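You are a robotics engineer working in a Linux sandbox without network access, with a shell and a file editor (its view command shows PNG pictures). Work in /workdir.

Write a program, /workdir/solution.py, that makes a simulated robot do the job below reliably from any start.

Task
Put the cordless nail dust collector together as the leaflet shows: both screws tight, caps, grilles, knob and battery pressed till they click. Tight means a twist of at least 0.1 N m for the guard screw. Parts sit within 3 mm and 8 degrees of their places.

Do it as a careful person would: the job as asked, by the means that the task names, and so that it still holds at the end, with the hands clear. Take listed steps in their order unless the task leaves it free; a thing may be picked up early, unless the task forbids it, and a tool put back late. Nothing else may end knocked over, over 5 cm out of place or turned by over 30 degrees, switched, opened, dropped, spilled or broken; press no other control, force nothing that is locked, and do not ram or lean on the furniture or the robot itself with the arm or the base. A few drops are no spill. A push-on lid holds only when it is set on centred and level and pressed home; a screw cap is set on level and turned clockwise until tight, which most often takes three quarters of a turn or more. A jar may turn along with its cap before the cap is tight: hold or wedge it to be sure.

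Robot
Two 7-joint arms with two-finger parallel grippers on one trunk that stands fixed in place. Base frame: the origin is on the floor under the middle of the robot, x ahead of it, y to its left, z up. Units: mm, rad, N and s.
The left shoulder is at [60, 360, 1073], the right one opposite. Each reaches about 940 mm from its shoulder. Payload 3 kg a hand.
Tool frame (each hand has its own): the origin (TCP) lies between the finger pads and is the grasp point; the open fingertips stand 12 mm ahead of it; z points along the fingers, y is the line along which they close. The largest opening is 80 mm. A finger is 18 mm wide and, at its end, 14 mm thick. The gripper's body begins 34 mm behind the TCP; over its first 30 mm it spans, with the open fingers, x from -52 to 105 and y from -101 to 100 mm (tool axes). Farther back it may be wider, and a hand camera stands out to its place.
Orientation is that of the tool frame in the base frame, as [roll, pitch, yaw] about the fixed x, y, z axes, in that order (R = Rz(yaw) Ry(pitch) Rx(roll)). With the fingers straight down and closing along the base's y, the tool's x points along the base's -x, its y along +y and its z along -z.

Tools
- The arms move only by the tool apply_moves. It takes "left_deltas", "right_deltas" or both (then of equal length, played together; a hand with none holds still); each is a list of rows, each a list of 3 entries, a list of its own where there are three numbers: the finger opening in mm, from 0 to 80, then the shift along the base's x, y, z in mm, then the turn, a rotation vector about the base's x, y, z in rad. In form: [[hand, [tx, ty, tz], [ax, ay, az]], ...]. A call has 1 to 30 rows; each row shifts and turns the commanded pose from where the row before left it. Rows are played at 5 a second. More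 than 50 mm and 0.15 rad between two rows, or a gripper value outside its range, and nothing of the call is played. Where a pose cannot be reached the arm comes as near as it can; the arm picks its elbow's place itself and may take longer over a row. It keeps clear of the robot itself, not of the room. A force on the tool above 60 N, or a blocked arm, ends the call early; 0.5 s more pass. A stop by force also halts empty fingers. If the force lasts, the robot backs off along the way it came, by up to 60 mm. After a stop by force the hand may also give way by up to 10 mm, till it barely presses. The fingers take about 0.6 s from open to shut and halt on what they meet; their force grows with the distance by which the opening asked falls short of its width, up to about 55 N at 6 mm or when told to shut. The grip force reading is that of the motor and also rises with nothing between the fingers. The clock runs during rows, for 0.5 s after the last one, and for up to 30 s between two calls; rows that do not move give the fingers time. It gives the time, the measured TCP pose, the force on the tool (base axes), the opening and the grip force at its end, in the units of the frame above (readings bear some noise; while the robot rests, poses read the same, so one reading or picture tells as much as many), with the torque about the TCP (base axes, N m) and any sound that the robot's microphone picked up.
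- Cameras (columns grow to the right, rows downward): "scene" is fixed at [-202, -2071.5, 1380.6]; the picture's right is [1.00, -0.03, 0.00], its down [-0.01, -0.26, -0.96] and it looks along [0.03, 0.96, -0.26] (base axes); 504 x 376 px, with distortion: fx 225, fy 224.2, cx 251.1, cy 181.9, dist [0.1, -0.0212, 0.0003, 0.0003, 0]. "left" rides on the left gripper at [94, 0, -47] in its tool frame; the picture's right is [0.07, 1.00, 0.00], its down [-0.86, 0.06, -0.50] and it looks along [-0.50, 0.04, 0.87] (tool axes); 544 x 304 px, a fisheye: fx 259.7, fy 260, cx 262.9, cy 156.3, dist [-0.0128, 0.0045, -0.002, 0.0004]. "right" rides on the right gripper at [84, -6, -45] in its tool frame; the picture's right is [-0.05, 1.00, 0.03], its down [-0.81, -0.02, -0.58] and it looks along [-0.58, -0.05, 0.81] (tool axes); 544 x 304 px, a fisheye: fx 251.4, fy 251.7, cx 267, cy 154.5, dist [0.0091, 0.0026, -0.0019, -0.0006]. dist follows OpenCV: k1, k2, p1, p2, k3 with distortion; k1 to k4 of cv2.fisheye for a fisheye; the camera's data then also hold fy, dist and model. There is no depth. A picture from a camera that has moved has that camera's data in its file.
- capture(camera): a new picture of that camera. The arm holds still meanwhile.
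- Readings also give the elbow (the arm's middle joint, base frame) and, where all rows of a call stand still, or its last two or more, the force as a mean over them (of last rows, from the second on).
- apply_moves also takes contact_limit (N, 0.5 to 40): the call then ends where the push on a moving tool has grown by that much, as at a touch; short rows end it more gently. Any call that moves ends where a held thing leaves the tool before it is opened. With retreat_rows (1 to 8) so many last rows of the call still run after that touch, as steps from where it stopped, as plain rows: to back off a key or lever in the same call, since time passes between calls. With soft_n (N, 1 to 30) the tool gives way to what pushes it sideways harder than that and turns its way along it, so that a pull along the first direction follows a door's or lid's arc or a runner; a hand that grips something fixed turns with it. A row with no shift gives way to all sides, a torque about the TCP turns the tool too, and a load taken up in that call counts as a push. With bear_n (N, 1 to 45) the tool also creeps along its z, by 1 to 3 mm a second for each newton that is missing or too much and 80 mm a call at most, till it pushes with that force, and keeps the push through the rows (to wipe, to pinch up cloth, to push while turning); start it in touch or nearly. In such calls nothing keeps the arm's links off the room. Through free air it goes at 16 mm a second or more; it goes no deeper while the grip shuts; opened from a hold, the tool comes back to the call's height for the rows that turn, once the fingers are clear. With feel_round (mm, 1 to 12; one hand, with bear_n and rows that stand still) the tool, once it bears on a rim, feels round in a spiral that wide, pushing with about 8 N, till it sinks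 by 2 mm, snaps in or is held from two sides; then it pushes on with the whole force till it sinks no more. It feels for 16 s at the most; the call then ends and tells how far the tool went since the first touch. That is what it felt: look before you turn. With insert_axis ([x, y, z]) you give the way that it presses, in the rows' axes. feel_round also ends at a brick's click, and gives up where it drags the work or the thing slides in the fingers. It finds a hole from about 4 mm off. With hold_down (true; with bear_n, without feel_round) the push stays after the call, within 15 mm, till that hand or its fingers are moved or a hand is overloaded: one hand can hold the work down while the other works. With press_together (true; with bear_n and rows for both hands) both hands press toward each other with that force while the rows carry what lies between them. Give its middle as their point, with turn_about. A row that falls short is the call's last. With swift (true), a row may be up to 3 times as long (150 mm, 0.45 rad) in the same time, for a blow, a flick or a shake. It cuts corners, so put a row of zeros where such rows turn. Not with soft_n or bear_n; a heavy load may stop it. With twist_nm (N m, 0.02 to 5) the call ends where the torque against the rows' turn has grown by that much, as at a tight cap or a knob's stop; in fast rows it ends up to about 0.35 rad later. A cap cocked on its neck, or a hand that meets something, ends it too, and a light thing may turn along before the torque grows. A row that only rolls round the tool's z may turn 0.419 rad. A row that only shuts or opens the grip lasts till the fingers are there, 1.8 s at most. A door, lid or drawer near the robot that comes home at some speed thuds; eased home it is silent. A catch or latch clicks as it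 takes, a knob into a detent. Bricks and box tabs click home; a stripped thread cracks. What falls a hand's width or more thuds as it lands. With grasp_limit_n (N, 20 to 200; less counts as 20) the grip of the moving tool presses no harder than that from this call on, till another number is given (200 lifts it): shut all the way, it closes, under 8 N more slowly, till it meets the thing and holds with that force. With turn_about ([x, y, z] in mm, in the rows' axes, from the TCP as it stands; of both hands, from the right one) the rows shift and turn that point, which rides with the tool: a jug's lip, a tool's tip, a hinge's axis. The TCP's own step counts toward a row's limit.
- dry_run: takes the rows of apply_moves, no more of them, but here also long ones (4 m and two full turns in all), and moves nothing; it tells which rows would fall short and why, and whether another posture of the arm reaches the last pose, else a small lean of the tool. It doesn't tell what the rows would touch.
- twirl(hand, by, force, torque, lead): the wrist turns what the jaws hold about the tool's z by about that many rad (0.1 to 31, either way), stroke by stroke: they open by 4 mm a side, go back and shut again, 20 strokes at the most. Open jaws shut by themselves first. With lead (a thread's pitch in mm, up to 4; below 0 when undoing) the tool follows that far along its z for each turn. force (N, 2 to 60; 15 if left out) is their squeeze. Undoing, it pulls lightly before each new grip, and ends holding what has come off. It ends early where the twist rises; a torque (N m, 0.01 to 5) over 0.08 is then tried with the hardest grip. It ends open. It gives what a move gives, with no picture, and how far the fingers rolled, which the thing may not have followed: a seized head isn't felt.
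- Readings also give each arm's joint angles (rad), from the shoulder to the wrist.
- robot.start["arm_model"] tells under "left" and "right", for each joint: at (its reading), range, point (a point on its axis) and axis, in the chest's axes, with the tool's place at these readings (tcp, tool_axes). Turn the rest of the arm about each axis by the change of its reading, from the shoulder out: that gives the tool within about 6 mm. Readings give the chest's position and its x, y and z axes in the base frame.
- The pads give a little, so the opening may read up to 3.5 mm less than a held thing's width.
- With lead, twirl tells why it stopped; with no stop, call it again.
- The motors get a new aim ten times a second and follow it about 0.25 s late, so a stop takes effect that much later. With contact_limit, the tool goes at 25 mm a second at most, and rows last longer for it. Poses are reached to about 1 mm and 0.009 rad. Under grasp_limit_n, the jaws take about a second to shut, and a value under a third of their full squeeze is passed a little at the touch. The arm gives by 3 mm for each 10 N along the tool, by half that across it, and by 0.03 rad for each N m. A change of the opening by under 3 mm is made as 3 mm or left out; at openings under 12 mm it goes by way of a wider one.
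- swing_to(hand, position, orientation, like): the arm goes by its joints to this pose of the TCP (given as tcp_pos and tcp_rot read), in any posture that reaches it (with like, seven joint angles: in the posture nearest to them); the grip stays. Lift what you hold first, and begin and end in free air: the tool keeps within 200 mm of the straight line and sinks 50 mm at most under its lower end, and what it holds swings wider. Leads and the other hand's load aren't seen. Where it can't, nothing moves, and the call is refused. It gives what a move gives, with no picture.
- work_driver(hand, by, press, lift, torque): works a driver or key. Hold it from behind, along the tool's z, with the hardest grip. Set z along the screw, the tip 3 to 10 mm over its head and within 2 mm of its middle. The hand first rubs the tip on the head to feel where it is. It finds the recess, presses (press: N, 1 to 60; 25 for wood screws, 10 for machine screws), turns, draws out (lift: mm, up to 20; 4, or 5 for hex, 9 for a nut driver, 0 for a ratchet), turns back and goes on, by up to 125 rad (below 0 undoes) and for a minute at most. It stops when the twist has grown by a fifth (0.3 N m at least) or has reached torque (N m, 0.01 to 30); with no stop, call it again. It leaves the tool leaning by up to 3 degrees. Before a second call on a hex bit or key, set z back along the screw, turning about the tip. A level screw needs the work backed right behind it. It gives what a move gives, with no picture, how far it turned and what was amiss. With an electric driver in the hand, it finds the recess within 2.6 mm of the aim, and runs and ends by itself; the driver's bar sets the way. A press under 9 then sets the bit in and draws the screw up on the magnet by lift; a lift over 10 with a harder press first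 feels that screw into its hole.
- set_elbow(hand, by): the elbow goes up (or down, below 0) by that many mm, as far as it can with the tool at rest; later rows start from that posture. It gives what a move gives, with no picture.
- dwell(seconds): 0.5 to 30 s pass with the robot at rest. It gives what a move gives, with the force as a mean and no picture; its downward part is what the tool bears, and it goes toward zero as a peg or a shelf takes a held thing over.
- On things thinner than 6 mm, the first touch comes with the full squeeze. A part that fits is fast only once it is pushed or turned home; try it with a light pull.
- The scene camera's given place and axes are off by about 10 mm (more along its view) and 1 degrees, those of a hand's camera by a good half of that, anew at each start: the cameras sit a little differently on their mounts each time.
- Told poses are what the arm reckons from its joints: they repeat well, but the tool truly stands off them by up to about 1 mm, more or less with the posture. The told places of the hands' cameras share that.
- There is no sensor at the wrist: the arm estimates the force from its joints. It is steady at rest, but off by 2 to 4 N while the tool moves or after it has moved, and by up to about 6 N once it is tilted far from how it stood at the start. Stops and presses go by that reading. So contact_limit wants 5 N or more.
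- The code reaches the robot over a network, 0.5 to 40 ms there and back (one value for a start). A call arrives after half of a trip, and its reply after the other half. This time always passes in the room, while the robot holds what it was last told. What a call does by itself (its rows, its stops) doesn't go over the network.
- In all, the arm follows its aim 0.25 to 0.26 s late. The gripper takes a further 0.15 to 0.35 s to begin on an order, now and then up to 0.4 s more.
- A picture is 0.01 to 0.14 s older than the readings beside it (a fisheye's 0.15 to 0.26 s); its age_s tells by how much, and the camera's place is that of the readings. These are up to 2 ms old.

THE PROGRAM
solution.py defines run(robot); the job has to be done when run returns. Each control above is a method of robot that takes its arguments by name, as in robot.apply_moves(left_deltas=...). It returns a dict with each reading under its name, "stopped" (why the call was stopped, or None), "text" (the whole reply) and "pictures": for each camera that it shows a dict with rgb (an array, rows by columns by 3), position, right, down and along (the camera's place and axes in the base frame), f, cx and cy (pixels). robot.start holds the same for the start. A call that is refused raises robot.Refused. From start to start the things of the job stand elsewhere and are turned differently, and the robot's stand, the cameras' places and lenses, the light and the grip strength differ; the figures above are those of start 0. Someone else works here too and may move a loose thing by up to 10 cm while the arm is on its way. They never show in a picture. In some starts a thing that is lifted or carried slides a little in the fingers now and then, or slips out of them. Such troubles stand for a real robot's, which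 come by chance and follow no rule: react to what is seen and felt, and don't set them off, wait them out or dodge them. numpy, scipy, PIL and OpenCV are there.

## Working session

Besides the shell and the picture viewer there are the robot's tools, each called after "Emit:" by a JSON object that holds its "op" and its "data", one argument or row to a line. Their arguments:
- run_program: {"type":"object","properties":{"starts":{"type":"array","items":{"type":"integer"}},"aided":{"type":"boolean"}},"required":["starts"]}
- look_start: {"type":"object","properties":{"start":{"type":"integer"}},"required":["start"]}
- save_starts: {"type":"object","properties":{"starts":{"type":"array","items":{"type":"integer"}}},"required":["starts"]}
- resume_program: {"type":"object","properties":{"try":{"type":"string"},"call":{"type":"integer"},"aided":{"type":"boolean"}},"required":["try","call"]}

Start 0 reads:
time_s: 0.0
left_tcp_pos: [532.3, 152.1, 1074.1]
left_tcp_rot: [3.141, 0.0, 3.141]
left_ft_force: [0.0, 0.0, 0.0]
left_moment: [0.0, 0.0, 0.0]
left_width: 80.0
left_grip_force: 0.1
left_joint angles: [0.328, -0.096, 0.084, 2.173, 0.009, 1.063, 0.407]
left_elbow: [106.9, 336.9, 1395.0]
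right_tcp_pos: [454.1, -333.1, 1046.9]
right_tcp_rot: [3.142, 0.0, -3.141]
right_ft_force: [0.0, 0.0, 0.0]
right_moment: [0.0, 0.0, 0.0]
right_width: 80.0
right_grip_force: 0.1
right_joint angles: [0.003, -0.44, 0.063, 2.587, 0.031, 0.995, 0.042]
right_elbow: [0.0, -354.9, 1393.9]
chest position: [0.0, -0.0, 1072.8]
chest axes: [[1.0, 0.0, 0.0], [0.0, 1.0, 0.0], [0.0, 0.0, 1.0]]
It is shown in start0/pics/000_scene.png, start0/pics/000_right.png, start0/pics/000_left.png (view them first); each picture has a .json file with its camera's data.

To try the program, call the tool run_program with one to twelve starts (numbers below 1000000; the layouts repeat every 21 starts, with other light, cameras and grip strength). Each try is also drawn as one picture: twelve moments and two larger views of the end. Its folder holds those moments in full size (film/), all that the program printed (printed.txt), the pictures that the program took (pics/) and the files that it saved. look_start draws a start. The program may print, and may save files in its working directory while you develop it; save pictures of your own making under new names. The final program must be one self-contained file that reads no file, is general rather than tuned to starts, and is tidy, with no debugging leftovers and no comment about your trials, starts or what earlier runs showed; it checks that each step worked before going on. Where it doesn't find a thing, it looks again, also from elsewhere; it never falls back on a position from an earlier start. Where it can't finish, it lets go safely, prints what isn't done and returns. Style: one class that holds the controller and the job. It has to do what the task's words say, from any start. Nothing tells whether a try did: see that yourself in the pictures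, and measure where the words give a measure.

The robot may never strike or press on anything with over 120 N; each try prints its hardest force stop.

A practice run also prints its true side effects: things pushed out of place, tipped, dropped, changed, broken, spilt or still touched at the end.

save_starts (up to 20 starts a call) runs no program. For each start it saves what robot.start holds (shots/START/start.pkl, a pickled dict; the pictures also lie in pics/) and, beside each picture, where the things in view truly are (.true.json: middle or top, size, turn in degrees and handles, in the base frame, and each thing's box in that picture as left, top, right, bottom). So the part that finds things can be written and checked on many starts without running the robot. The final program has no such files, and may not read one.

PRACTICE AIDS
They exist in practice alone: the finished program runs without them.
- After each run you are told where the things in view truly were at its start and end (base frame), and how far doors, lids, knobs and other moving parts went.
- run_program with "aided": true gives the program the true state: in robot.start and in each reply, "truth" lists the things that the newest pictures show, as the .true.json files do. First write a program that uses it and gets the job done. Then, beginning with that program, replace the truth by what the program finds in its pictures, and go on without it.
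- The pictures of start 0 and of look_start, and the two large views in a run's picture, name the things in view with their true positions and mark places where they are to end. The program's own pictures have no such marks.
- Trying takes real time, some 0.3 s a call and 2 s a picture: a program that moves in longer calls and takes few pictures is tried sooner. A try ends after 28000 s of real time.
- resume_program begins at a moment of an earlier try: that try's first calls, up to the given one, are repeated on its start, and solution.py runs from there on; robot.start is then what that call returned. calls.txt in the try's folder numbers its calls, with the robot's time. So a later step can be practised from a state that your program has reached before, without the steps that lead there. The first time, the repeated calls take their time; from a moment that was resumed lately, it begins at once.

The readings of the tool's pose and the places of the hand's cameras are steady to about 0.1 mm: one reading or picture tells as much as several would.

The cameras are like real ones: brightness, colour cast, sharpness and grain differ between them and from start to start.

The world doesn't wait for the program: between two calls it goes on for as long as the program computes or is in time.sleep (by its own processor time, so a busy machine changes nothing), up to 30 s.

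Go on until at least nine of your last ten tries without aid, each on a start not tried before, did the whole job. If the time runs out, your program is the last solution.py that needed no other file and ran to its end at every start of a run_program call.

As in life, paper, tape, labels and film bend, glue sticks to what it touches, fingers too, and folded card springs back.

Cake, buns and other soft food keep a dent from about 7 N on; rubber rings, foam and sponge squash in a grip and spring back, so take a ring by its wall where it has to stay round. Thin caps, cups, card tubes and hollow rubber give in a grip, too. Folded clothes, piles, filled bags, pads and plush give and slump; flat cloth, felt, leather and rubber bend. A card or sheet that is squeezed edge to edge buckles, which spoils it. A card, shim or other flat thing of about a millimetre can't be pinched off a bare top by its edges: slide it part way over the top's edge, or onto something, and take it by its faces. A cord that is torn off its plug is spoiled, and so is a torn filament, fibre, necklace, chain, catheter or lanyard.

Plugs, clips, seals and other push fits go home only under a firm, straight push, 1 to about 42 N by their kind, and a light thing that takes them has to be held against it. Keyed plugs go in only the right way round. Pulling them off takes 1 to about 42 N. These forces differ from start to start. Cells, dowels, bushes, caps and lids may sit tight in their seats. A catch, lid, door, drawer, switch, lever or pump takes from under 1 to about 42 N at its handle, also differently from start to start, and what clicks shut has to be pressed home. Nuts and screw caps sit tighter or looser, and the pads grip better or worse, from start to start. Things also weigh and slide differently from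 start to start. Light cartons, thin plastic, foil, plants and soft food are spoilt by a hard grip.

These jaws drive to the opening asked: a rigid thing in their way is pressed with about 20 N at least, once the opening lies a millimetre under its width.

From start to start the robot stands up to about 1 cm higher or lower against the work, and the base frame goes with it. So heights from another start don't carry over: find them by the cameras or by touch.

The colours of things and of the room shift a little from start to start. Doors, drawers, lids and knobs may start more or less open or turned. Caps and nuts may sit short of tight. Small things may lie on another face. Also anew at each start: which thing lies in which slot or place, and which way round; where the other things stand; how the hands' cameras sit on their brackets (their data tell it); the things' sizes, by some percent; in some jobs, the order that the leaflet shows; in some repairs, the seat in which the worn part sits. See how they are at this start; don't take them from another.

```bash
cd /workdir; ls -laR . | head -50; cat start0/pics/*.json; nproc; free -g; python3 -V; pip list 2>/dev/null
```

```text
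.:
total 16
drwxr-xr-x  4 agent agent 4096 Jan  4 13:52 .
drwxr-xr-x 22 root  root  4096 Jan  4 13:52 ..
drwxr-xr-x  2 agent agent 4096 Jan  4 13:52 pics
drwxr-xr-x  3 agent agent 4096 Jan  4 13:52 start0

./pics:
total 8
drwxr-xr-x 2 agent agent 4096 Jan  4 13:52 .
drwxr-xr-x 4 agent agent 4096 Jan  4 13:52 ..

./start0:
total 12
drwxr-xr-x 3 agent agent 4096 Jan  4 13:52 .
drwxr-xr-x 4 agent agent 4096 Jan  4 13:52 ..
drwxr-xr-x 2 agent agent 4096 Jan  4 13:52 pics

./start0/pics:
total 768
drwxr-xr-x 2 agent agent   4096 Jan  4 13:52 .
drwxr-xr-x 3 agent agent   4096 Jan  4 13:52 ..
-rw-r--r-- 1 agent agent    272 Jan  1  1970 000_left.json
-rw-r--r-- 1 agent agent 239376 Jan  1  1970 000_left.png
-rw-r--r-- 1 agent agent    274 Jan  1  1970 000_right.json
-rw-r--r-- 1 agent agent 234844 Jan  1  1970 000_right.png
-rw-r--r-- 1 agent agent    273 Jan  1  1970 000_scene.json
-rw-r--r-- 1 agent agent 286619 Jan  1  1970 000_scene.png
{"position": [439.3, 151.4, 1120.9], "right": [-0.0689, 0.9976, 0.0027], "down": [0.8653, 0.0583, 0.4978], "along": [0.4965, 0.0366, -0.8673], "f": 259.7, "cx": 262.9, "cy": 156.3, "fy": 260.0, "dist": [-0.0128, 0.0045, -0.002, 0.0004], "model": "fisheye", "age_s": 0.233}{"position": [369.8, -339.8, 1091.0], "right": [0.046, 0.9986, -0.0284], "down": [0.8122, -0.0208, 0.5829], "along": [0.5815, -0.0498, -0.812], "f": 251.4, "cx": 267.0, "cy": 154.5, "fy": 251.7, "dist": [0.0091, 0.0026, -0.0019, -0.0006], "model": "fisheye", "age_s": 0.234}{"position": [-202.0, -2071.5, 1380.6], "right": [0.9994, -0.0333, 0.0], "down": [-0.0087, -0.2622, -0.965], "along": [0.0321, 0.9644, -0.2624], "f": 225.0, "cx": 251.1, "cy": 181.9, "fy": 224.2, "dist": [0.1, -0.0212, 0.0003, 0.0003, 0], "model": "radial", "age_s": 0.019}2
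               total        used        free      shared  buff/cache   available
Mem:               3           0           3           0           0           3
Swap:              0           0           0
Python 3.13.15
```

View /workdir/start0/pics/000_scene.png

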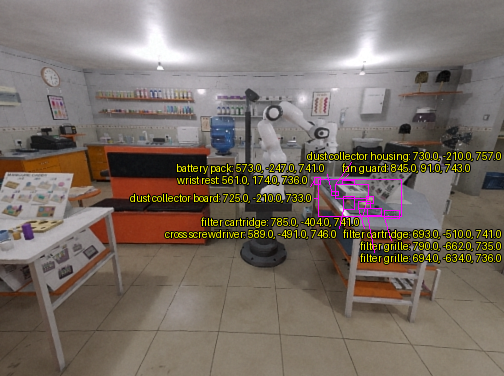

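View /workdir/start0/pics/000_right.png

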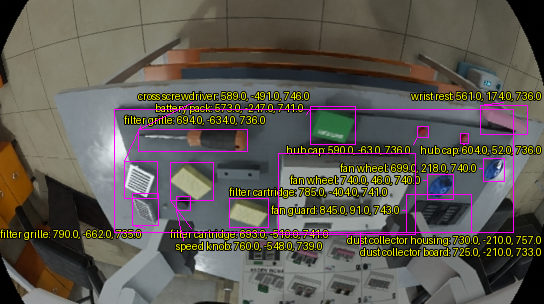

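View /workdir/start0/pics/000_left.png

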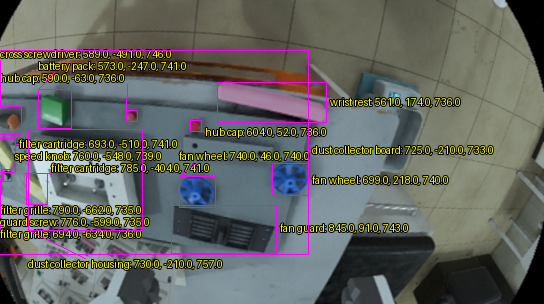

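Emit:
{"op": "save_starts", "data": {
  "starts": [0,1,2,3,4,5,6,7,8,9,10,11,12,13,14,15,16,17,18,19]
}}

```text
shots/0: start.pkl, pics/000_scene.true.json, pics/000_right.true.json, pics/000_left.true.json
shots/1: start.pkl, pics/000_scene.true.json, pics/000_right.true.json, pics/000_left.true.json
shots/2: start.pkl, pics/000_scene.true.json, pics/000_right.true.json, pics/000_left.true.json
shots/3: start.pkl, pics/000_scene.true.json, pics/000_right.true.json, pics/000_left.true.json
shots/4: start.pkl, pics/000_scene.true.json, pics/000_right.true.json, pics/000_left.true.json
shots/5: start.pkl, pics/000_scene.true.json, pics/000_right.true.json, pics/000_left.true.json
shots/6: start.pkl, pics/000_scene.true.json, pics/000_right.true.json, pics/000_left.true.json
shots/7: start.pkl, pics/000_scene.true.json, pics/000_right.true.json, pics/000_left.true.json
shots/8: start.pkl, pics/000_scene.true.json, pics/000_right.true.json, pics/000_left.true.json
shots/9: start.pkl, pics/000_scene.true.json, pics/000_right.true.json, pics/000_left.true.json
shots/10: start.pkl, pics/000_scene.true.json, pics/000_right.true.json, pics/000_left.true.json
shots/11: start.pkl, pics/000_scene.true.json, pics/000_right.true.json, pics/000_left.true.json
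shots/12: start.pkl, pics/000_scene.true.json, pics/000_right.true.json, pics/000_left.true.json
shots/13: start.pkl, pics/000_scene.true.json, pics/000_right.true.json, pics/000_left.true.json
shots/14: start.pkl, pics/000_scene.true.json, pics/000_right.true.json, pics/000_left.true.json
shots/15: start.pkl, pics/000_scene.true.json, pics/000_right.true.json, pics/000_left.true.json
shots/16: start.pkl, pics/000_scene.true.json, pics/000_right.true.json, pics/000_left.true.json
shots/17: start.pkl, pics/000_scene.true.json, pics/000_right.true.json, pics/000_left.true.json
shots/18: start.pkl, pics/000_scene.true.json, pics/000_right.true.json, pics/000_left.true.json
shots/19: start.pkl, pics/000_scene.true.json, pics/000_right.true.json, pics/000_left.true.json
```

```bash
cd /workdir; python3 -c "
import numpy, scipy, cv2, PIL
print(numpy.__version__, scipy.__version__, cv2.__version__, PIL.__version__)
import importlib
for m in ['torch','sklearn','skimage','matplotlib','numba','mujoco','jax']:
    try:
        importlib.import_module(m); print(m,'ok')
    except Exception as e: print(m,'no')
"; which gcc g++ cc
```

```text
2.3.5 1.16.1 4.12.0 12.3.0
torch no
sklearn no
skimage no
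matplotlib no
numba no
mujoco ok
jax nowhich: no gcc in (/usr/local/sbin:/usr/local/bin:/usr/sbin:/usr/bin:/sbin:/bin)
which: no g++ in (/usr/local/sbin:/usr/local/bin:/usr/sbin:/usr/bin:/sbin:/bin)
which: no cc in (/usr/local/sbin:/usr/local/bin:/usr/sbin:/usr/bin:/sbin:/bin)
```

```bash
cd /workdir; ls -R shots/0; cat shots/0/pics/000_right.true.json; echo; cat shots/0/pics/000_left.true.json; echo;  cat shots/0/pics/000_scene.true.json; python3 -c "
import pickle
d=pickle.load(open('shots/0/start.pkl','rb'))
for k,v in d.items():
    if k!='pictures': print(k,':',v)
    else:
        for c,p in v.items(): print(c,{a:(b if a!='rgb' else b.shape) for a,b in p.items()})
"
```

```text
shots/0:
pics
start.pkl

shots/0/pics:
000_left.json
000_left.png
000_left.true.json
000_right.json
000_right.png
000_right.true.json
000_scene.json
000_scene.png
000_scene.true.json
{"time_s": 0.0, "things": [{"name": "fan guard", "centre": [845.0, 91.0, 743.0], "size": [212.0, 86.0, 24.0], "yaw": -101.0, "tilt": 0, "foot_top_z": [731.0, 755.0], "box": [406, 194, 471, 232]}, {"name": "fan wheel", "centre": [699.0, 218.0, 740.0], "size": [66.0, 66.0, 18.0], "yaw": 81.0, "tilt": 0, "foot_top_z": [731.0, 749.0], "box": [483, 158, 504, 181]}, {"name": "filter cartridge", "centre": [785.0, -404.0, 741.0], "size": [50.0, 70.0, 20.0], "yaw": -28.0, "tilt": 0, "foot_top_z": [731.0, 750.0], "box": [229, 198, 268, 227]}, {"name": "fan wheel", "centre": [740.0, 46.0, 740.0], "size": [66.0, 66.0, 18.0], "yaw": 20.0, "tilt": 0, "foot_top_z": [731.0, 749.0], "box": [427, 174, 453, 199]}, {"name": "filter cartridge", "centre": [693.0, -510.0, 741.0], "size": [50.0, 70.0, 20.0], "yaw": 131.0, "tilt": 0, "foot_top_z": [731.0, 750.0], "box": [170, 162, 213, 200]}, {"name": "wrist rest", "centre": [561.0, 174.0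, 736.0], "size": [170.0, 34.0, 33.0], "yaw": -99.0, "tilt": 90, "foot_top_z": [719.0, 753.0], "box": [480, 105, 527, 134]}, {"name": "hub cap", "centre": [604.0, 52.0, 736.0], "size": [17.0, 17.0, 10.0], "yaw": 11.0, "tilt": 0, "foot_top_z": [731.0, 741.0], "box": [460, 133, 468, 143]}, {"name": "filter grille", "centre": [790.0, -662.0, 735.0], "size": [56.0, 76.0, 11.0], "yaw": -99.0, "tilt": 20, "foot_top_z": [719.0, 750.0], "box": [132, 193, 158, 225]}, {"name": "hub cap", "centre": [590.0, -63.0, 736.0], "size": [17.0, 17.0, 10.0], "yaw": 50.0, "tilt": 0, "foot_top_z": [731.0, 741.0], "box": [417, 126, 428, 137]}, {"name": "guard screw", "centre": [776.0, -599.0, 735.0], "size": [11.0, 11.0, 15.0], "yaw": -29.0, "tilt": 74, "foot_top_z": [726.0, 743.0]}, {"name": "filter grille", "centre": [694.0, -634.0, 736.0], "size": [56.0, 76.0, 11.0], "yaw": -125.0, "tilt": 0, "foot_top_z": [731.0, 742.0], "box": [124, 161, 157, 198]}, {"name": "speed knob", "centre": [760.0, -548.0, 739.0], "size": [26.0, 26.0, 16.0], "yaw": 26.0, "tilt": 0, "foot_top_z": [731.0, 747.0], "box": [176, 196, 190, 210]}, {"name": "battery pack", "centre": [573.0, -247.0, 741.0], "size": [60.0, 20.0, 46.0], "yaw": 74.0, "tilt": 90, "foot_top_z": [731.0, 751.0], "box": [310, 106, 355, 144]}, {"name": "cross screwdriver", "centre": [589.0, -491.0, 746.0], "size": [204.0, 34.0, 31.0], "yaw": -94.0, "tilt": 0, "foot_top_z": [731.0, 762.0], "handles": [[593.0, -435.0, 746.0]], "box": [138, 129, 247, 151]}, {"name": "dust collector housing", "centre": [730.0, -210.0, 757.0], "size": [250.0, 176.0, 53.0], "yaw": -94.0, "tilt": 0, "foot_top_z": [731.0, 784.0], "box": [278, 153, 415, 234]}, {"name": "dust collector board", "centre": [725.0, -210.0, 733.0], "size": [880.0, 330.0, 28.0], "yaw": -94.0, "tilt":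 0, "foot_top_z": [719.0, 747.0], "box": [114, 109, 513, 232]}]}
{"time_s": 0.0, "things": [{"name": "fan guard", "centre": [845.0, 91.0, 743.0], "size": [212.0, 86.0, 24.0], "yaw": -101.0, "tilt": 0, "foot_top_z": [731.0, 755.0], "box": [171, 205, 276, 253]}, {"name": "fan wheel", "centre": [699.0, 218.0, 740.0], "size": [66.0, 66.0, 18.0], "yaw": 81.0, "tilt": 0, "foot_top_z": [731.0, 749.0], "box": [272, 163, 308, 195]}, {"name": "filter cartridge", "centre": [785.0, -404.0, 741.0], "size": [50.0, 70.0, 20.0], "yaw": -28.0, "tilt": 0, "foot_top_z": [731.0, 750.0], "box": [26, 173, 47, 204]}, {"name": "fan wheel", "centre": [740.0, 46.0, 740.0], "size": [66.0, 66.0, 18.0], "yaw": 20.0, "tilt": 0, "foot_top_z": [731.0, 749.0], "box": [179, 176, 215, 207]}, {"name": "filter cartridge", "centre": [693.0, -510.0, 741.0], "size": [50.0, 70.0, 20.0], "yaw": 131.0, "tilt": 0, "foot_top_z": [731.0, 750.0], "box": [-6, 138, 15, 172]}, {"name": "wrist rest", "centre": [561.0, 174.0, 736.0], "size": [170.0, 34.0, 33.0], "yaw": -99.0, "tilt": 90, "foot_top_z": [719.0, 753.0], "box": [217, 82, 326, 122]}, {"name": "hub cap", "centre": [604.0, 52.0, 736.0], "size": [17.0, 17.0, 10.0], "yaw": 11.0, "tilt": 0, "foot_top_z": [731.0, 741.0], "box": [190, 120, 201, 131]}, {"name": "filter grille", "centre": [790.0, -662.0, 735.0], "size": [56.0, 76.0, 11.0], "yaw": -99.0, "tilt": 20, "foot_top_z": [719.0, 750.0], "box": [-14, 165, 1, 194]}, {"name": "hub cap", "centre": [590.0, -63.0, 736.0], "size": [17.0, 17.0, 10.0], "yaw": 50.0, "tilt": 0, "foot_top_z": [731.0, 741.0], "box": [126, 110, 137, 121]}, {"name": "guard screw", "centre": [776.0, -599.0, 735.0], "size": [11.0, 11.0, 15.0], "yaw": -29.0, "tilt": 74, "foot_top_z": [726.0, 743.0], "box": [-2, 175, 3, 180]}, {"name": "filter grille",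 "centre": [694.0, -634.0, 736.0], "size": [56.0, 76.0, 11.0], "yaw": -125.0, "tilt": 0, "foot_top_z": [731.0, 742.0], "box": [-21, 136, -7, 168]}, {"name": "speed knob", "centre": [760.0, -548.0, 739.0], "size": [26.0, 26.0, 16.0], "yaw": 26.0, "tilt": 0, "foot_top_z": [731.0, 747.0], "box": [2, 169, 11, 181]}, {"name": "battery pack", "centre": [573.0, -247.0, 741.0], "size": [60.0, 20.0, 46.0], "yaw": 74.0, "tilt": 90, "foot_top_z": [731.0, 751.0], "box": [38, 89, 71, 128]}, {"name": "cross screwdriver", "centre": [589.0, -491.0, 746.0], "size": [204.0, 34.0, 31.0], "yaw": -94.0, "tilt": 0, "foot_top_z": [731.0, 762.0], "handles": [[593.0, -435.0, 746.0]], "box": [-21, 106, 21, 134]}, {"name": "dust collector housing", "centre": [730.0, -210.0, 757.0], "size": [250.0, 176.0, 53.0], "yaw": -94.0, "tilt": 0, "foot_top_z": [731.0, 784.0], "box": [28, 129, 142, 230]}, {"name": "dust collector board", "centre": [725.0, -210.0, 733.0], "size": [880.0, 330.0, 28.0], "yaw": -94.0, "tilt": 0, "foot_top_z": [719.0, 747.0], "box": [-25, 50, 308, 254]}]}
{"time_s": 0.0, "things": [{"name": "fan guard", "centre": [845.0, 91.0, 743.0], "size": [212.0, 86.0, 24.0], "yaw": -101.0, "tilt": 0, "foot_top_z": [731.0, 755.0], "box": [342, 180, 354, 184]}, {"name": "fan wheel", "centre": [699.0, 218.0, 740.0], "size": [66.0, 66.0, 18.0], "yaw": 81.0, "tilt": 0, "foot_top_z": [731.0, 749.0]}, {"name": "filter cartridge", "centre": [785.0, -404.0, 741.0], "size": [50.0, 70.0, 20.0], "yaw": -28.0, "tilt": 0, "foot_top_z": [731.0, 750.0], "box": [366, 196, 373, 203]}, {"name": "fan wheel", "centre": [740.0, 46.0, 740.0], "size": [66.0, 66.0, 18.0], "yaw": 20.0, "tilt": 0, "foot_top_z": [731.0, 749.0]}, {"name": "filter cartridge", "centre": [693.0, -510.0, 741.0], "size": [50.0, 70.0, 20.0], "yaw":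 131.0, "tilt": 0, "foot_top_z": [731.0, 750.0], "box": [358, 201, 370, 208]}, {"name": "wrist rest", "centre": [561.0, 174.0, 736.0], "size": [170.0, 34.0, 33.0], "yaw": -99.0, "tilt": 90, "foot_top_z": [719.0, 753.0], "box": [314, 177, 320, 184]}, {"name": "hub cap", "centre": [604.0, 52.0, 736.0], "size": [17.0, 17.0, 10.0], "yaw": 11.0, "tilt": 0, "foot_top_z": [731.0, 741.0]}, {"name": "filter grille", "centre": [790.0, -662.0, 735.0], "size": [56.0, 76.0, 11.0], "yaw": -99.0, "tilt": 20, "foot_top_z": [719.0, 750.0], "box": [384, 210, 399, 218]}, {"name": "hub cap", "centre": [590.0, -63.0, 736.0], "size": [17.0, 17.0, 10.0], "yaw": 50.0, "tilt": 0, "foot_top_z": [731.0, 741.0]}, {"name": "guard screw", "centre": [776.0, -599.0, 735.0], "size": [11.0, 11.0, 15.0], "yaw": -29.0, "tilt": 74, "foot_top_z": [726.0, 743.0]}, {"name": "filter grille", "centre": [694.0, -634.0, 736.0], "size": [56.0, 76.0, 11.0], "yaw": -125.0, "tilt": 0, "foot_top_z": [731.0, 742.0], "box": [367, 208, 381, 215]}, {"name": "speed knob", "centre": [760.0, -548.0, 739.0], "size": [26.0, 26.0, 16.0], "yaw": 26.0, "tilt": 0, "foot_top_z": [731.0, 747.0]}, {"name": "battery pack", "centre": [573.0, -247.0, 741.0], "size": [60.0, 20.0, 46.0], "yaw": 74.0, "tilt": 90, "foot_top_z": [731.0, 751.0], "box": [331, 191, 338, 195]}, {"name": "cross screwdriver", "centre": [589.0, -491.0, 746.0], "size": [204.0, 34.0, 31.0], "yaw": -94.0, "tilt": 0, "foot_top_z": [731.0, 762.0], "handles": [[593.0, -435.0, 746.0]], "box": [343, 196, 354, 209]}, {"name": "dust collector housing", "centre": [730.0, -210.0, 757.0], "size": [250.0, 176.0, 53.0], "yaw": -94.0, "tilt": 0, "foot_top_z": [731.0, 784.0], "box": [335, 184, 368, 198]}, {"name": "dust collector board", "centre": [725.0, -210.0, 733.0], "size": [880.0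, 330.0, 28.0], "yaw": -94.0, "tilt": 0, "foot_top_z": [719.0, 747.0], "box": [318, 179, 401, 216]}]}stopped : None
text : time_s: 0.0
left_tcp_pos: [532.3, 152.1, 1074.1]
left_tcp_rot: [3.141, 0.0, 3.141]
left_ft_force: [0.0, 0.0, 0.0]
left_moment: [0.0, 0.0, 0.0]
left_width: 80.0
left_grip_force: 0.1
left_joint angles: [0.328, -0.096, 0.084, 2.173, 0.009, 1.063, 0.407]
left_elbow: [106.9, 336.9, 1395.0]
right_tcp_pos: [454.1, -333.1, 1046.9]
right_tcp_rot: [3.142, 0.0, -3.141]
right_ft_force: [0.0, 0.0, 0.0]
right_moment: [0.0, 0.0, 0.0]
right_width: 80.0
right_grip_force: 0.1
right_joint angles: [0.003, -0.44, 0.063, 2.587, 0.031, 0.995, 0.042]
right_elbow: [0.0, -354.9, 1393.9]
chest position: [0.0, -0.0, 1072.8]
chest axes: [[1.0, 0.0, 0.0], [0.0, 1.0, 0.0], [0.0, 0.0, 1.0]]
time_s : 0.0
left_tcp_pos : [532.3, 152.1, 1074.1]
left_tcp_rot : [3.141, 0.0, 3.141]
left_ft_force : [0.0, 0.0, 0.0]
left_moment : [0.0, 0.0, 0.0]
left_width : 80.0
left_grip_force : 0.1
left_joint angles : [0.328, -0.096, 0.084, 2.173, 0.009, 1.063, 0.407]
left_elbow : [106.9, 336.9, 1395.0]
right_tcp_pos : [454.1, -333.1, 1046.9]
right_tcp_rot : [3.142, 0.0, -3.141]
right_ft_force : [0.0, 0.0, 0.0]
right_moment : [0.0, 0.0, 0.0]
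right_width : 80.0
right_grip_force : 0.1
right_joint angles : [0.003, -0.44, 0.063, 2.587, 0.031, 0.995, 0.042]
right_elbow : [0.0, -354.9, 1393.9]
chest position : [0.0, -0.0, 1072.8]
chest axes : [[1.0, 0.0, 0.0], [0.0, 1.0, 0.0], [0.0, 0.0, 1.0]]
scene {'position': array([ -202. , -2071.5,  1380.6]), 'right': array([ 0.9994, -0.0333,  0.    ]), 'down': array([-0.0087, -0.2622, -0.965 ]), 'along': array([ 0.0321,  0.9644, -0.2624]), 'f': 225.0, 'cx': 251.1, 'cy': 181.9, 'fy': 224.2, 'dist': array([ 0.1   , -0.0212,  0.0003,  0.0003,  0.    ]), 'model': 'radial', 'age_s': 0.019, 'rgb': (376, 504, 3)}
right {'position': array([ 369.8, -339.8, 1091. ]), 'right': array([ 0.046 ,  0.9986, -0.0284]), 'down': array([ 0.8122, -0.0208,  0.5829]), 'along': array([ 0.5815, -0.0498, -0.812 ]), 'f': 251.4, 'cx': 267.0, 'cy': 154.5, 'fy': 251.7, 'dist': array([ 0.0091,  0.0026, -0.0019, -0.0006]), 'model': 'fisheye', 'age_s': 0.234, 'rgb': (304, 544, 3)}
left {'position': array([ 439.3,  151.4, 1120.9]), 'right': array([-0.0689,  0.9976,  0.0027]), 'down': array([0.8653, 0.0583, 0.4978]), 'along': array([ 0.4965,  0.0366, -0.8673]), 'f': 259.7, 'cx': 262.9, 'cy': 156.3, 'fy': 260.0, 'dist': array([-0.0128,  0.0045, -0.002 ,  0.0004]), 'model': 'fisheye', 'age_s': 0.233, 'rgb': (304, 544, 3)}
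arm_model : {'left': {'at': [0.32882, -0.09564, 0.08378, 2.17293, 0.00873, 1.06325, 0.40753], 'range': [[-2.86234, 2.86234], [-1.72788, 1.72788], [-2.86234, 2.86234], [0.10472, 3.03687], [-2.86234, 2.86234], [-0.57596, 3.12414], [-3.64774, 2.07694]], 'point': [[60.0, 360.0, 0.0], [60.0, 360.0, 0.0], [31.4, 369.7, 314.6], [106.7, 336.8, 322.4], [451.3, 187.1, 208.1], [451.3, 187.1, 208.1], [532.2, 152.2, 101.2]], 'axis': [[0.0, 0.0, -1.0], [0.3229, 0.9464, 0.0], [0.0904, -0.0308, -0.9954], [0.4006, 0.9162, 0.008], [-0.8026, 0.3467, 0.4854], [0.3967, 0.918, 0.0003], [-0.0007, 0.0, 1.0]], 'slides': [False, False, False, False, False, False, False], 'tcp': [532.3, 152.2, 1.2], 'tool_axes': [[-1.0, 0.0004, -0.0007], [0.0004, 1.0, 0.0], [0.0007, 0.0, -1.0]]}, 'right': {'at': [0.00297, -0.44035, 0.06248, 2.5864, 0.03176, 0.99536, 0.04241], 'range': [[-2.86234, 2.86234], [-1.72788, 1.72788], [-2.86234, 2.86234], [0.10472, 3.03687], [-2.86234, 2.86234], [-0.57596, 3.12414], [-3.64774, 2.07694]], 'point': [[60.0, -360.0, 0.0], [60.0, -360.0, 0.0], [-74.7, -360.4, 285.9], [-0.2, -355.0, 321.0], [366.3, -336.9, 181.0], [366.3, -336.9, 181.0], [454.2, -333.2, 74.0]], 'axis': [[0.0, 0.0, 1.0], [-0.003, 1.0, 0.0], [-0.4262, -0.0013, 0.9046], [-0.0594, 0.9979, -0.0266], [0.838, 0.0354, -0.5446], [-0.0421, 0.9991, 0.0001], [-0.0005, 0.0001, -1.0]], 'slides': [False, False, False, False, False, False, False], 'tcp': [454.1, -333.2, -26.0], 'tool_axes': [[-1.0, 0.0002, 0.0005], [0.0002, 1.0, 0.0001], [-0.0005, 0.0001, -1.0]]}}
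```

Emit:
{"op": "save_starts", "data": {
  "starts": [20]
}}

```text
shots/20: start.pkl, pics/000_scene.true.json, pics/000_right.true.json, pics/000_left.true.json
```

```bash
cd /workdir; mkdir -p dev v; cat > dev/lst.py <<'E'
import json,sys,pickle
for s in range(21):
    T={}
    for c in ['left','right','scene']:
        for t in json.load(open(f'shots/{s}/pics/000_{c}.true.json'))['things']:
            T[(t['name'],tuple(t['centre']))]=t
    d=pickle.load(open(f'shots/{s}/start.pkl','rb'))
    print('---',s,d['left_tcp_pos'],d['right_tcp_pos'],{c:p['rgb'].shape for c,p in d['pictures'].items()}, d['pictures']['scene']['position'])
    for k in sorted(T):
        t=T[k]
        print('  %-24s'%t['name'],[int(x) for x in t['centre']],[int(x) for x in t['size']],t['yaw'],t['tilt'],t['foot_top_z'],{a:b for a,b in t.items() if a not in('name','centre','size','yaw','tilt','foot_top_z','box')} or '')
E
python3 dev/lst.py | head -130
```

```text
--- 0 [532.3, 152.1, 1074.1] [454.1, -333.1, 1046.9] {'scene': (376, 504, 3), 'right': (304, 544, 3), 'left': (304, 544, 3)} [ -202.  -2071.5  1380.6]
  battery pack             [573, -247, 741] [60, 20, 46] 74.0 90 [731.0, 751.0] 
  cross screwdriver        [589, -491, 746] [204, 34, 31] -94.0 0 [731.0, 762.0] {'handles': [[593.0, -435.0, 746.0]]}
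  dust collector board     [725, -210, 733] [880, 330, 28] -94.0 0 [719.0, 747.0] 
  dust collector housing   [730, -210, 757] [250, 176, 53] -94.0 0 [731.0, 784.0] 
  fan guard                [845, 91, 743] [212, 86, 24] -101.0 0 [731.0, 755.0] 
  fan wheel                [699, 218, 740] [66, 66, 18] 81.0 0 [731.0, 749.0] 
  fan wheel                [740, 46, 740] [66, 66, 18] 20.0 0 [731.0, 749.0] 
  filter cartridge         [693, -510, 741] [50, 70, 20] 131.0 0 [731.0, 750.0] 
  filter cartridge         [785, -404, 741] [50, 70, 20] -28.0 0 [731.0, 750.0] 
  filter grille            [694, -634, 736] [56, 76, 11] -125.0 0 [731.0, 742.0] 
  filter grille            [790, -662, 735] [56, 76, 11] -99.0 20 [719.0, 750.0] 
  guard screw              [776, -599, 735] [11, 11, 15] -29.0 74 [726.0, 743.0] 
  hub cap                  [590, -63, 736] [17, 17, 10] 50.0 0 [731.0, 741.0] 
  hub cap                  [604, 52, 736] [17, 17, 10] 11.0 0 [731.0, 741.0] 
  speed knob               [760, -548, 739] [26, 26, 16] 26.0 0 [731.0, 747.0] 
  wrist rest               [561, 174, 736] [170, 34, 33] -99.0 90 [719.0, 753.0] 
--- 1 [591.3, 308.8, 1094.8] [682.3, -125.8, 1084.5] {'scene': (376, 504, 3), 'right': (304, 544, 3), 'left': (304, 544, 3)} [   45.2 -2221.9  1978.1]
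  battery pack             [841, -163, 748] [60, 20, 46] -99.0 90 [738.0, 758.0] 
  dust collector board     [712, -41, 740] [880, 330, 28] -89.0 0 [726.0, 754.0] 
  dust collector housing   [717, -41, 765] [250, 176, 53] -89.0 0 [738.0, 791.0] 
  fan guard                [860, 271, 750] [212, 86, 24] -123.0 0 [738.0, 762.0] 
  fan wheel                [556, 253, 747] [66, 66, 18] 111.0 0 [738.0, 756.0] 
  fan wheel                [683, 238, 747] [66, 66, 18] -47.0 0 [738.0, 756.0] 
  filter cartridge         [757, -220, 748] [50, 70, 20] -153.0 0 [738.0, 758.0] 
  filter cartridge         [855, -329, 748] [50, 70, 20] -129.0 0 [738.0, 758.0] 
  filter grille            [700, -453, 744] [56, 76, 11] 2.0 0 [738.0, 749.0] 
  filter grille            [824, -488, 742] [56, 76, 11] -156.0 13 [726.0, 758.0] 
  guard screw              [525, -63, 730] [11, 11, 15] -62.0 74 [722.0, 739.0] 
  guard screw              [602, -141, 743] [11, 11, 15] -53.0 74 [735.0, 750.0] 
  hub cap                  [692, 327, 743] [17, 17, 10] 121.0 0 [738.0, 748.0] 
  hub cap                  [846, 79, 743] [17, 17, 10] -95.0 0 [738.0, 748.0] 
  speed knob               [668, -312, 746] [26, 26, 16] -41.0 0 [738.0, 754.0] 
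  wrist rest               [607, 134, 755] [170, 34, 33] -14.0 0 [738.0, 771.0] 
--- 2 [616.6, 217.7, 996.8] [625.6, -223.2, 1049.7] {'scene': (376, 504, 3), 'right': (304, 544, 3), 'left': (304, 544, 3)} [ -913.  -2302.2  2093.1]
  battery pack             [709, -409, 756] [60, 20, 46] 40.0 0 [733.0, 779.0] 
  cross screwdriver        [598, -403, 748] [204, 34, 31] -96.0 0 [733.0, 763.0] {'handles': [[604.0, -347.0, 747.0]]}
  dust collector housing   [747, -127, 759] [250, 176, 53] -96.0 0 [733.0, 786.0] 
  fan guard                [912, 234, 745] [212, 86, 24] 89.0 0 [733.0, 757.0] 
  fan wheel                [593, 6, 742] [66, 66, 18] -178.0 0 [733.0, 751.0] 
  fan wheel                [752, 214, 742] [66, 66, 18] -79.0 0 [733.0, 751.0] 
  filter cartridge         [790, -474, 742] [50, 70, 20] 145.0 0 [733.0, 752.0] 
  filter cartridge         [805, -314, 742] [50, 70, 20] 156.0 0 [733.0, 752.0] 
  filter grille            [662, -511, 738] [56, 76, 11] 46.0 0 [733.0, 744.0] 
  filter grille            [835, -567, 738] [56, 76, 11] 40.0 0 [733.0, 744.0] 
  guard screw              [648, -272, 737] [11, 11, 15] -160.0 74 [728.0, 745.0] 
  guard screw              [870, -424, 737] [11, 11, 15] -136.0 74 [728.0, 745.0] 
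  hub cap                  [564, -121, 726] [17, 17, 10] -45.0 0 [721.0, 731.0] 
  hub cap                  [847, 227, 738] [17, 17, 10] -51.0 0 [733.0, 743.0] 
  speed knob               [570, -257, 741] [26, 26, 16] -154.0 0 [733.0, 749.0] 
  wrist rest               [683, 131, 751] [170, 34, 33] -172.0 2 [732.0, 770.0] 
--- 3 [611.2, 203.1, 1062.8] [510.9, -242.4, 989.3] {'scene': (376, 504, 3), 'right': (304, 544, 3), 'left': (304, 544, 3)} [ -481.3 -2403.   2083.5]
  battery pack             [588, -261, 747] [60, 20, 46] 166.0 90 [737.0, 757.0] 
  cross screwdriver        [611, -434, 753] [204, 34, 31] -90.0 0 [737.0, 768.0] {'handles': [[611.0, -378.0, 752.0]]}
  dust collector board     [726, -144, 739] [880, 330, 28] -90.0 0 [725.0, 753.0] 
  dust collector housing   [731, -144, 764] [250, 176, 53] -90.0 0 [737.0, 790.0] 
  fan guard                [829, 135, 749] [212, 86, 24] 89.0 0 [737.0, 761.0] 
  fan wheel                [708, 255, 746] [66, 66, 18] -27.0 0 [737.0, 755.0] 
  fan wheel                [731, 170, 746] [66, 66, 18] 7.0 0 [737.0, 755.0] 
  filter cartridge         [670, -454, 747] [50, 70, 20] -174.0 0 [737.0, 757.0] 
  filter cartridge         [816, -457, 747] [50, 70, 20] -66.0 0 [737.0, 757.0] 
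  filter grille            [808, -337, 743] [56, 76, 11] -125.0 0 [737.0, 748.0] 
  filter grille            [888, -542, 743] [56, 76, 11] -93.0 0 [737.0, 748.0] 
  guard screw              [584, -81, 742] [11, 11, 15] -7.0 74 [734.0, 749.0] 
  hub cap                  [582, 73, 742] [17, 17, 10] -62.0 0 [737.0, 747.0] 
  hub cap                  [635, -303, 742] [17, 17, 10] -128.0 0 [737.0, 747.0] 
  speed knob               [583, -50, 745] [26, 26, 16] -144.0 0 [737.0, 753.0] 
  wrist rest               [623, 182, 756] [170, 34, 33] 125.0 0 [739.0, 772.0] 
--- 4 [558.0, 203.3, 1100.9] [504.6, -161.8, 1015.0] {'scene': (376, 504, 3), 'right': (304, 544, 3), 'left': (304, 544, 3)} [  -95.1 -2001.8  1513.6]
  battery pack             [726, -435, 749] [60, 20, 46] -102.0 90 [739.0, 759.0] 
  dust collector board     [728, -132, 741] [880, 330, 28] -92.0 0 [727.0, 755.0] 
  dust collector housing   [733, -132, 766] [250, 176, 53] -92.0 0 [739.0, 792.0] 
  fan guard                [859, 193, 751] [212, 86, 24] -69.0 0 [739.0, 763.0] 
  fan wheel                [577, 27, 748] [66, 66, 18] -9.0 0 [739.0, 757.0] 
  fan wheel                [659, 290, 748] [66, 66, 18] 146.0 0 [739.0, 757.0] 
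  filter cartridge         [821, -425, 749] [50, 70, 20] 81.0 0 [739.0, 759.0] 
  filter cartridge         [841, -332, 749] [50, 70, 20] 27.0 0 [739.0, 759.0] 
  filter grille            [647, -557, 745] [56, 76, 11] 18.0 0 [739.0, 750.0] 
  filter grille            [839, -522, 745] [56, 76, 11] 163.0 0 [739.0, 750.0] 
  guard screw              [674, -416, 744] [11, 11, 15] -62.0 74 [736.0, 751.0] 
  guard screw              [676, -453, 744] [11, 11, 15] -76.0 74 [736.0, 751.0] 
  hub cap                  [575, -86, 744] [17, 17, 10] -113.0 0 [739.0, 749.0] 
  hub cap                  [728, 240, 744] [17, 17, 10] 120.0 0 [739.0, 749.0] 
  speed knob               [882, -39, 747] [26, 26, 16] 137.0 0 [739.0, 755.0] 
  wrist rest               [583, 198, 756] [170, 34, 33] 80.0 0 [739.0, 772.0] 
--- 5 [586.0, 379.3, 1084.4] [554.7, -226.8, 996.0] {'scene': (376, 504, 3), 'right': (304, 544, 3), 'left': (304, 544, 3)} [   -4.  -1986.8  2008.6]
  battery pack             [772, -341, 750] [60, 20, 46] 138.0 90 [740.0, 760.0] 
  cross screwdriver        [651, -381, 756] [204, 34, 31] -85.0 0 [740.0, 771.0] {'handles': [[646.0, -325.0, 755.0]]}
  dust collector board     [740, -82, 742] [880, 330, 28] -85.0 0 [728.0, 756.0] 
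  dust collector housing   [745, -82, 767] [250, 176, 53] -85.0 0 [740.0, 793.0] 
  fan guard                [858, 258, 752] [212, 86, 24] -177.0 0 [740.0, 764.0] 
  fan wheel                [678, 312, 749] [66, 66, 18] -41.0 0 [740.0, 758.0] 
  fan wheel                [721, 169, 749] [66, 66, 18] -64.0 0 [740.0, 758.0] 
  filter cartridge         [851, -279, 750] [50, 70, 20] -143.0 0 [740.0, 760.0] 
  filter cartridge         [884, -379, 750] [50, 70, 20] -143.0 0 [740.0, 760.0] 
  filter grille            [775, -459, 746] [56, 76, 11] -37.0 0 [740.0, 751.0] 
  filter grille            [902, -491, 746] [56, 76, 11] 89.0 0 [740.0, 751.0] 
  hub cap                  [550, 219, 745] [17, 17, 10] -138.0 0 [740.0, 750.0] 
  hub cap                  [781, 90, 745] [17, 17, 10] 175.0 0 [740.0, 750.0] 
  speed knob               [614, -189, 748] [26, 26, 16] 161.0 0 [740.0, 756.0] 
  wrist rest               [609, 205, 759] [170, 34, 33] 128.0 0 [742.0, 775.0] 
--- 6 [545.3, 155.8, 1036.6] [449.9, -278.7, 1063.9] {'scene': (376, 504, 3), 'right': (304, 544, 3), 'left': (304, 544, 3)} [ -438.1 -2414.2  1925.2]
  battery pack             [786, -565, 750] [60, 20, 46] 164.0 90 [740.0, 760.0] 
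  cross screwdriver        [587, -417, 756] [204, 34, 31] -91.0 0 [740.0, 771.0] {'handles': [[589.0, -361.0, 755.0]]}
  dust collector board     [709, -130, 742] [880, 330, 28] -91.0 0 [728.0, 756.0] 
  dust collector housing   [714, -130, 767] [250, 176, 53] -91.0 0 [740.0, 793.0] 
  fan guard                [797, 142, 752] [212, 86, 24] 85.0 0 [740.0, 764.0] 
  fan wheel                [561, 3, 749] [66, 66, 18] -66.0 0 [740.0, 758.0] 
  fan wheel                [717, 307, 749] [66, 66, 18] 20.0 0 [740.0, 758.0] 
  filter cartridge         [787, -422, 750] [50, 70, 20] -79.0 0 [740.0, 760.0] 
  filter cartridge         [808, -310, 750] [50, 70, 20] -176.0 0 [740.0, 760.0] 
  filter grille            [698, -564, 746] [56, 76, 11] 49.0 0 [740.0, 751.0] 
  filter grille            [817, -501, 746] [56, 76, 11] -96.0 0 [740.0, 751.0] 
  guard screw              [743, -513, 744] [11, 11, 15] -2.0 74 [737.0, 752.0] 
  hub cap                  [577, -184, 745] [17, 17, 10] -154.0 0 [740.0, 750.0] 
  speed knob               [720, -316, 748] [26, 26, 16] 159.0 0 [740.0, 756.0] 
  wrist rest               [563, 181, 757] [170, 34, 33] 94.0 0 [740.0, 773.0] 
--- 7 [589.1, 245.0, 989.5] [520.5, -217.1, 1083.7] {'scene': (376, 504, 3), 'right': (304, 544, 3), 'left': (304, 544, 3)} [-1102.2 -2217.8  1572.5]
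  battery pack             [584, -210, 740] [60, 20, 46] -180.0 90 [730.0, 750.0] 
  cross screwdriver        [602, -369, 745] [204, 34, 31] -90.0 0 [730.0, 761.0] {'handles': [[602.0, -313.0, 745.0]]}
  dust collector board     [718, -80, 732] [880, 330, 28] -90.0 0 [718.0, 746.0] 
  dust collector housing   [723, -80, 756] [250, 176, 53] -90.0 0 [730.0, 783.0] 
  fan guard                [829, 283, 742] [212, 86, 24] 128.0 0 [730.0, 754.0] 
  fan wheel                [688, 317, 739] [66, 66, 18] -173.0 0 [730.0, 748.0] 
  fan wheel                [707, 224, 739] [66, 66, 18] 7.0 0 [730.0, 748.0] 
  filter cartridge         [812, -385, 740] [50, 70, 20] -34.0 0 [730.0, 749.0] 
  filter cartridge         [838, -253, 740] [50, 70, 20] -109.0 0 [730.0, 749.0] 
  filter grille            [692, -457, 735] [56, 76, 11] -8.0 0 [730.0, 741.0] 
  filter grille            [813, -481, 735] [56, 76, 11] -85.0 0 [730.0, 741.0] 
  guard screw              [588, -90, 734] [11, 11, 15] 50.0 74 [726.0, 743.0] Traceback (most recent call last):
  File "/workdir/dev/lst.py", line 11, in <module>
    print('  %-24s'%t['name'],[int(x) for x in t['centre']],[int(x) for x in t['size']],t['yaw'],t['tilt'],t['foot_top_z'],{a:b for a,b in t.items() if a not in('name','centre','size','yaw','tilt','foot_top_z','box')} or '')
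    ~~~~~^^^^^^^^^^^^^^^^^^^^^^^^^^^^^^^^^^^^^^^^^^^^^^^^^^^^^^^^^^^^^^^^^^^^^^^^^^^^^^^^^^^^^^^^^^^^^^^^^^^^^^^^^^^^^^^^^^^^^^^^^^^^^^^^^^^^^^^^^^^^^^^^^^^^^^^^^^^^^^^^^^^^^^^^^^^^^^^^^^^^^^^^^^^^^^^^^^^^^^^^^^^^^^^^^^^^^^^
BrokenPipeError: [Errno 32] Broken pipe
```

```bash
cd /workdir; cat > dev/mont.py <<'E'
import sys,cv2,numpy as np
# usage: mont.py out scale cols files...
out,sc,cols=sys.argv[1],float(sys.argv[2]),int(sys.argv[3])
ims=[cv2.resize(cv2.imread(f),None,fx=sc,fy=sc,interpolation=cv2.INTER_CUBIC) for f in sys.argv[4:]]
h=max(i.shape[0] for i in ims);w=max(i.shape[1] for i in ims)
rows=(len(ims)+cols-1)//cols
M=np.zeros((h*rows,w*cols,3),np.uint8)
for k,i in enumerate(ims):
    M[k//cols*h:k//cols*h+i.shape[0],k%cols*w:k%cols*w+i.shape[1]]=i
cv2.imwrite(out,M)
E
python3 dev/mont.py v/a.png 1.8 2 shots/{0,1,2}/pics/000_{right,left}.png
```

```text
(no output)
```

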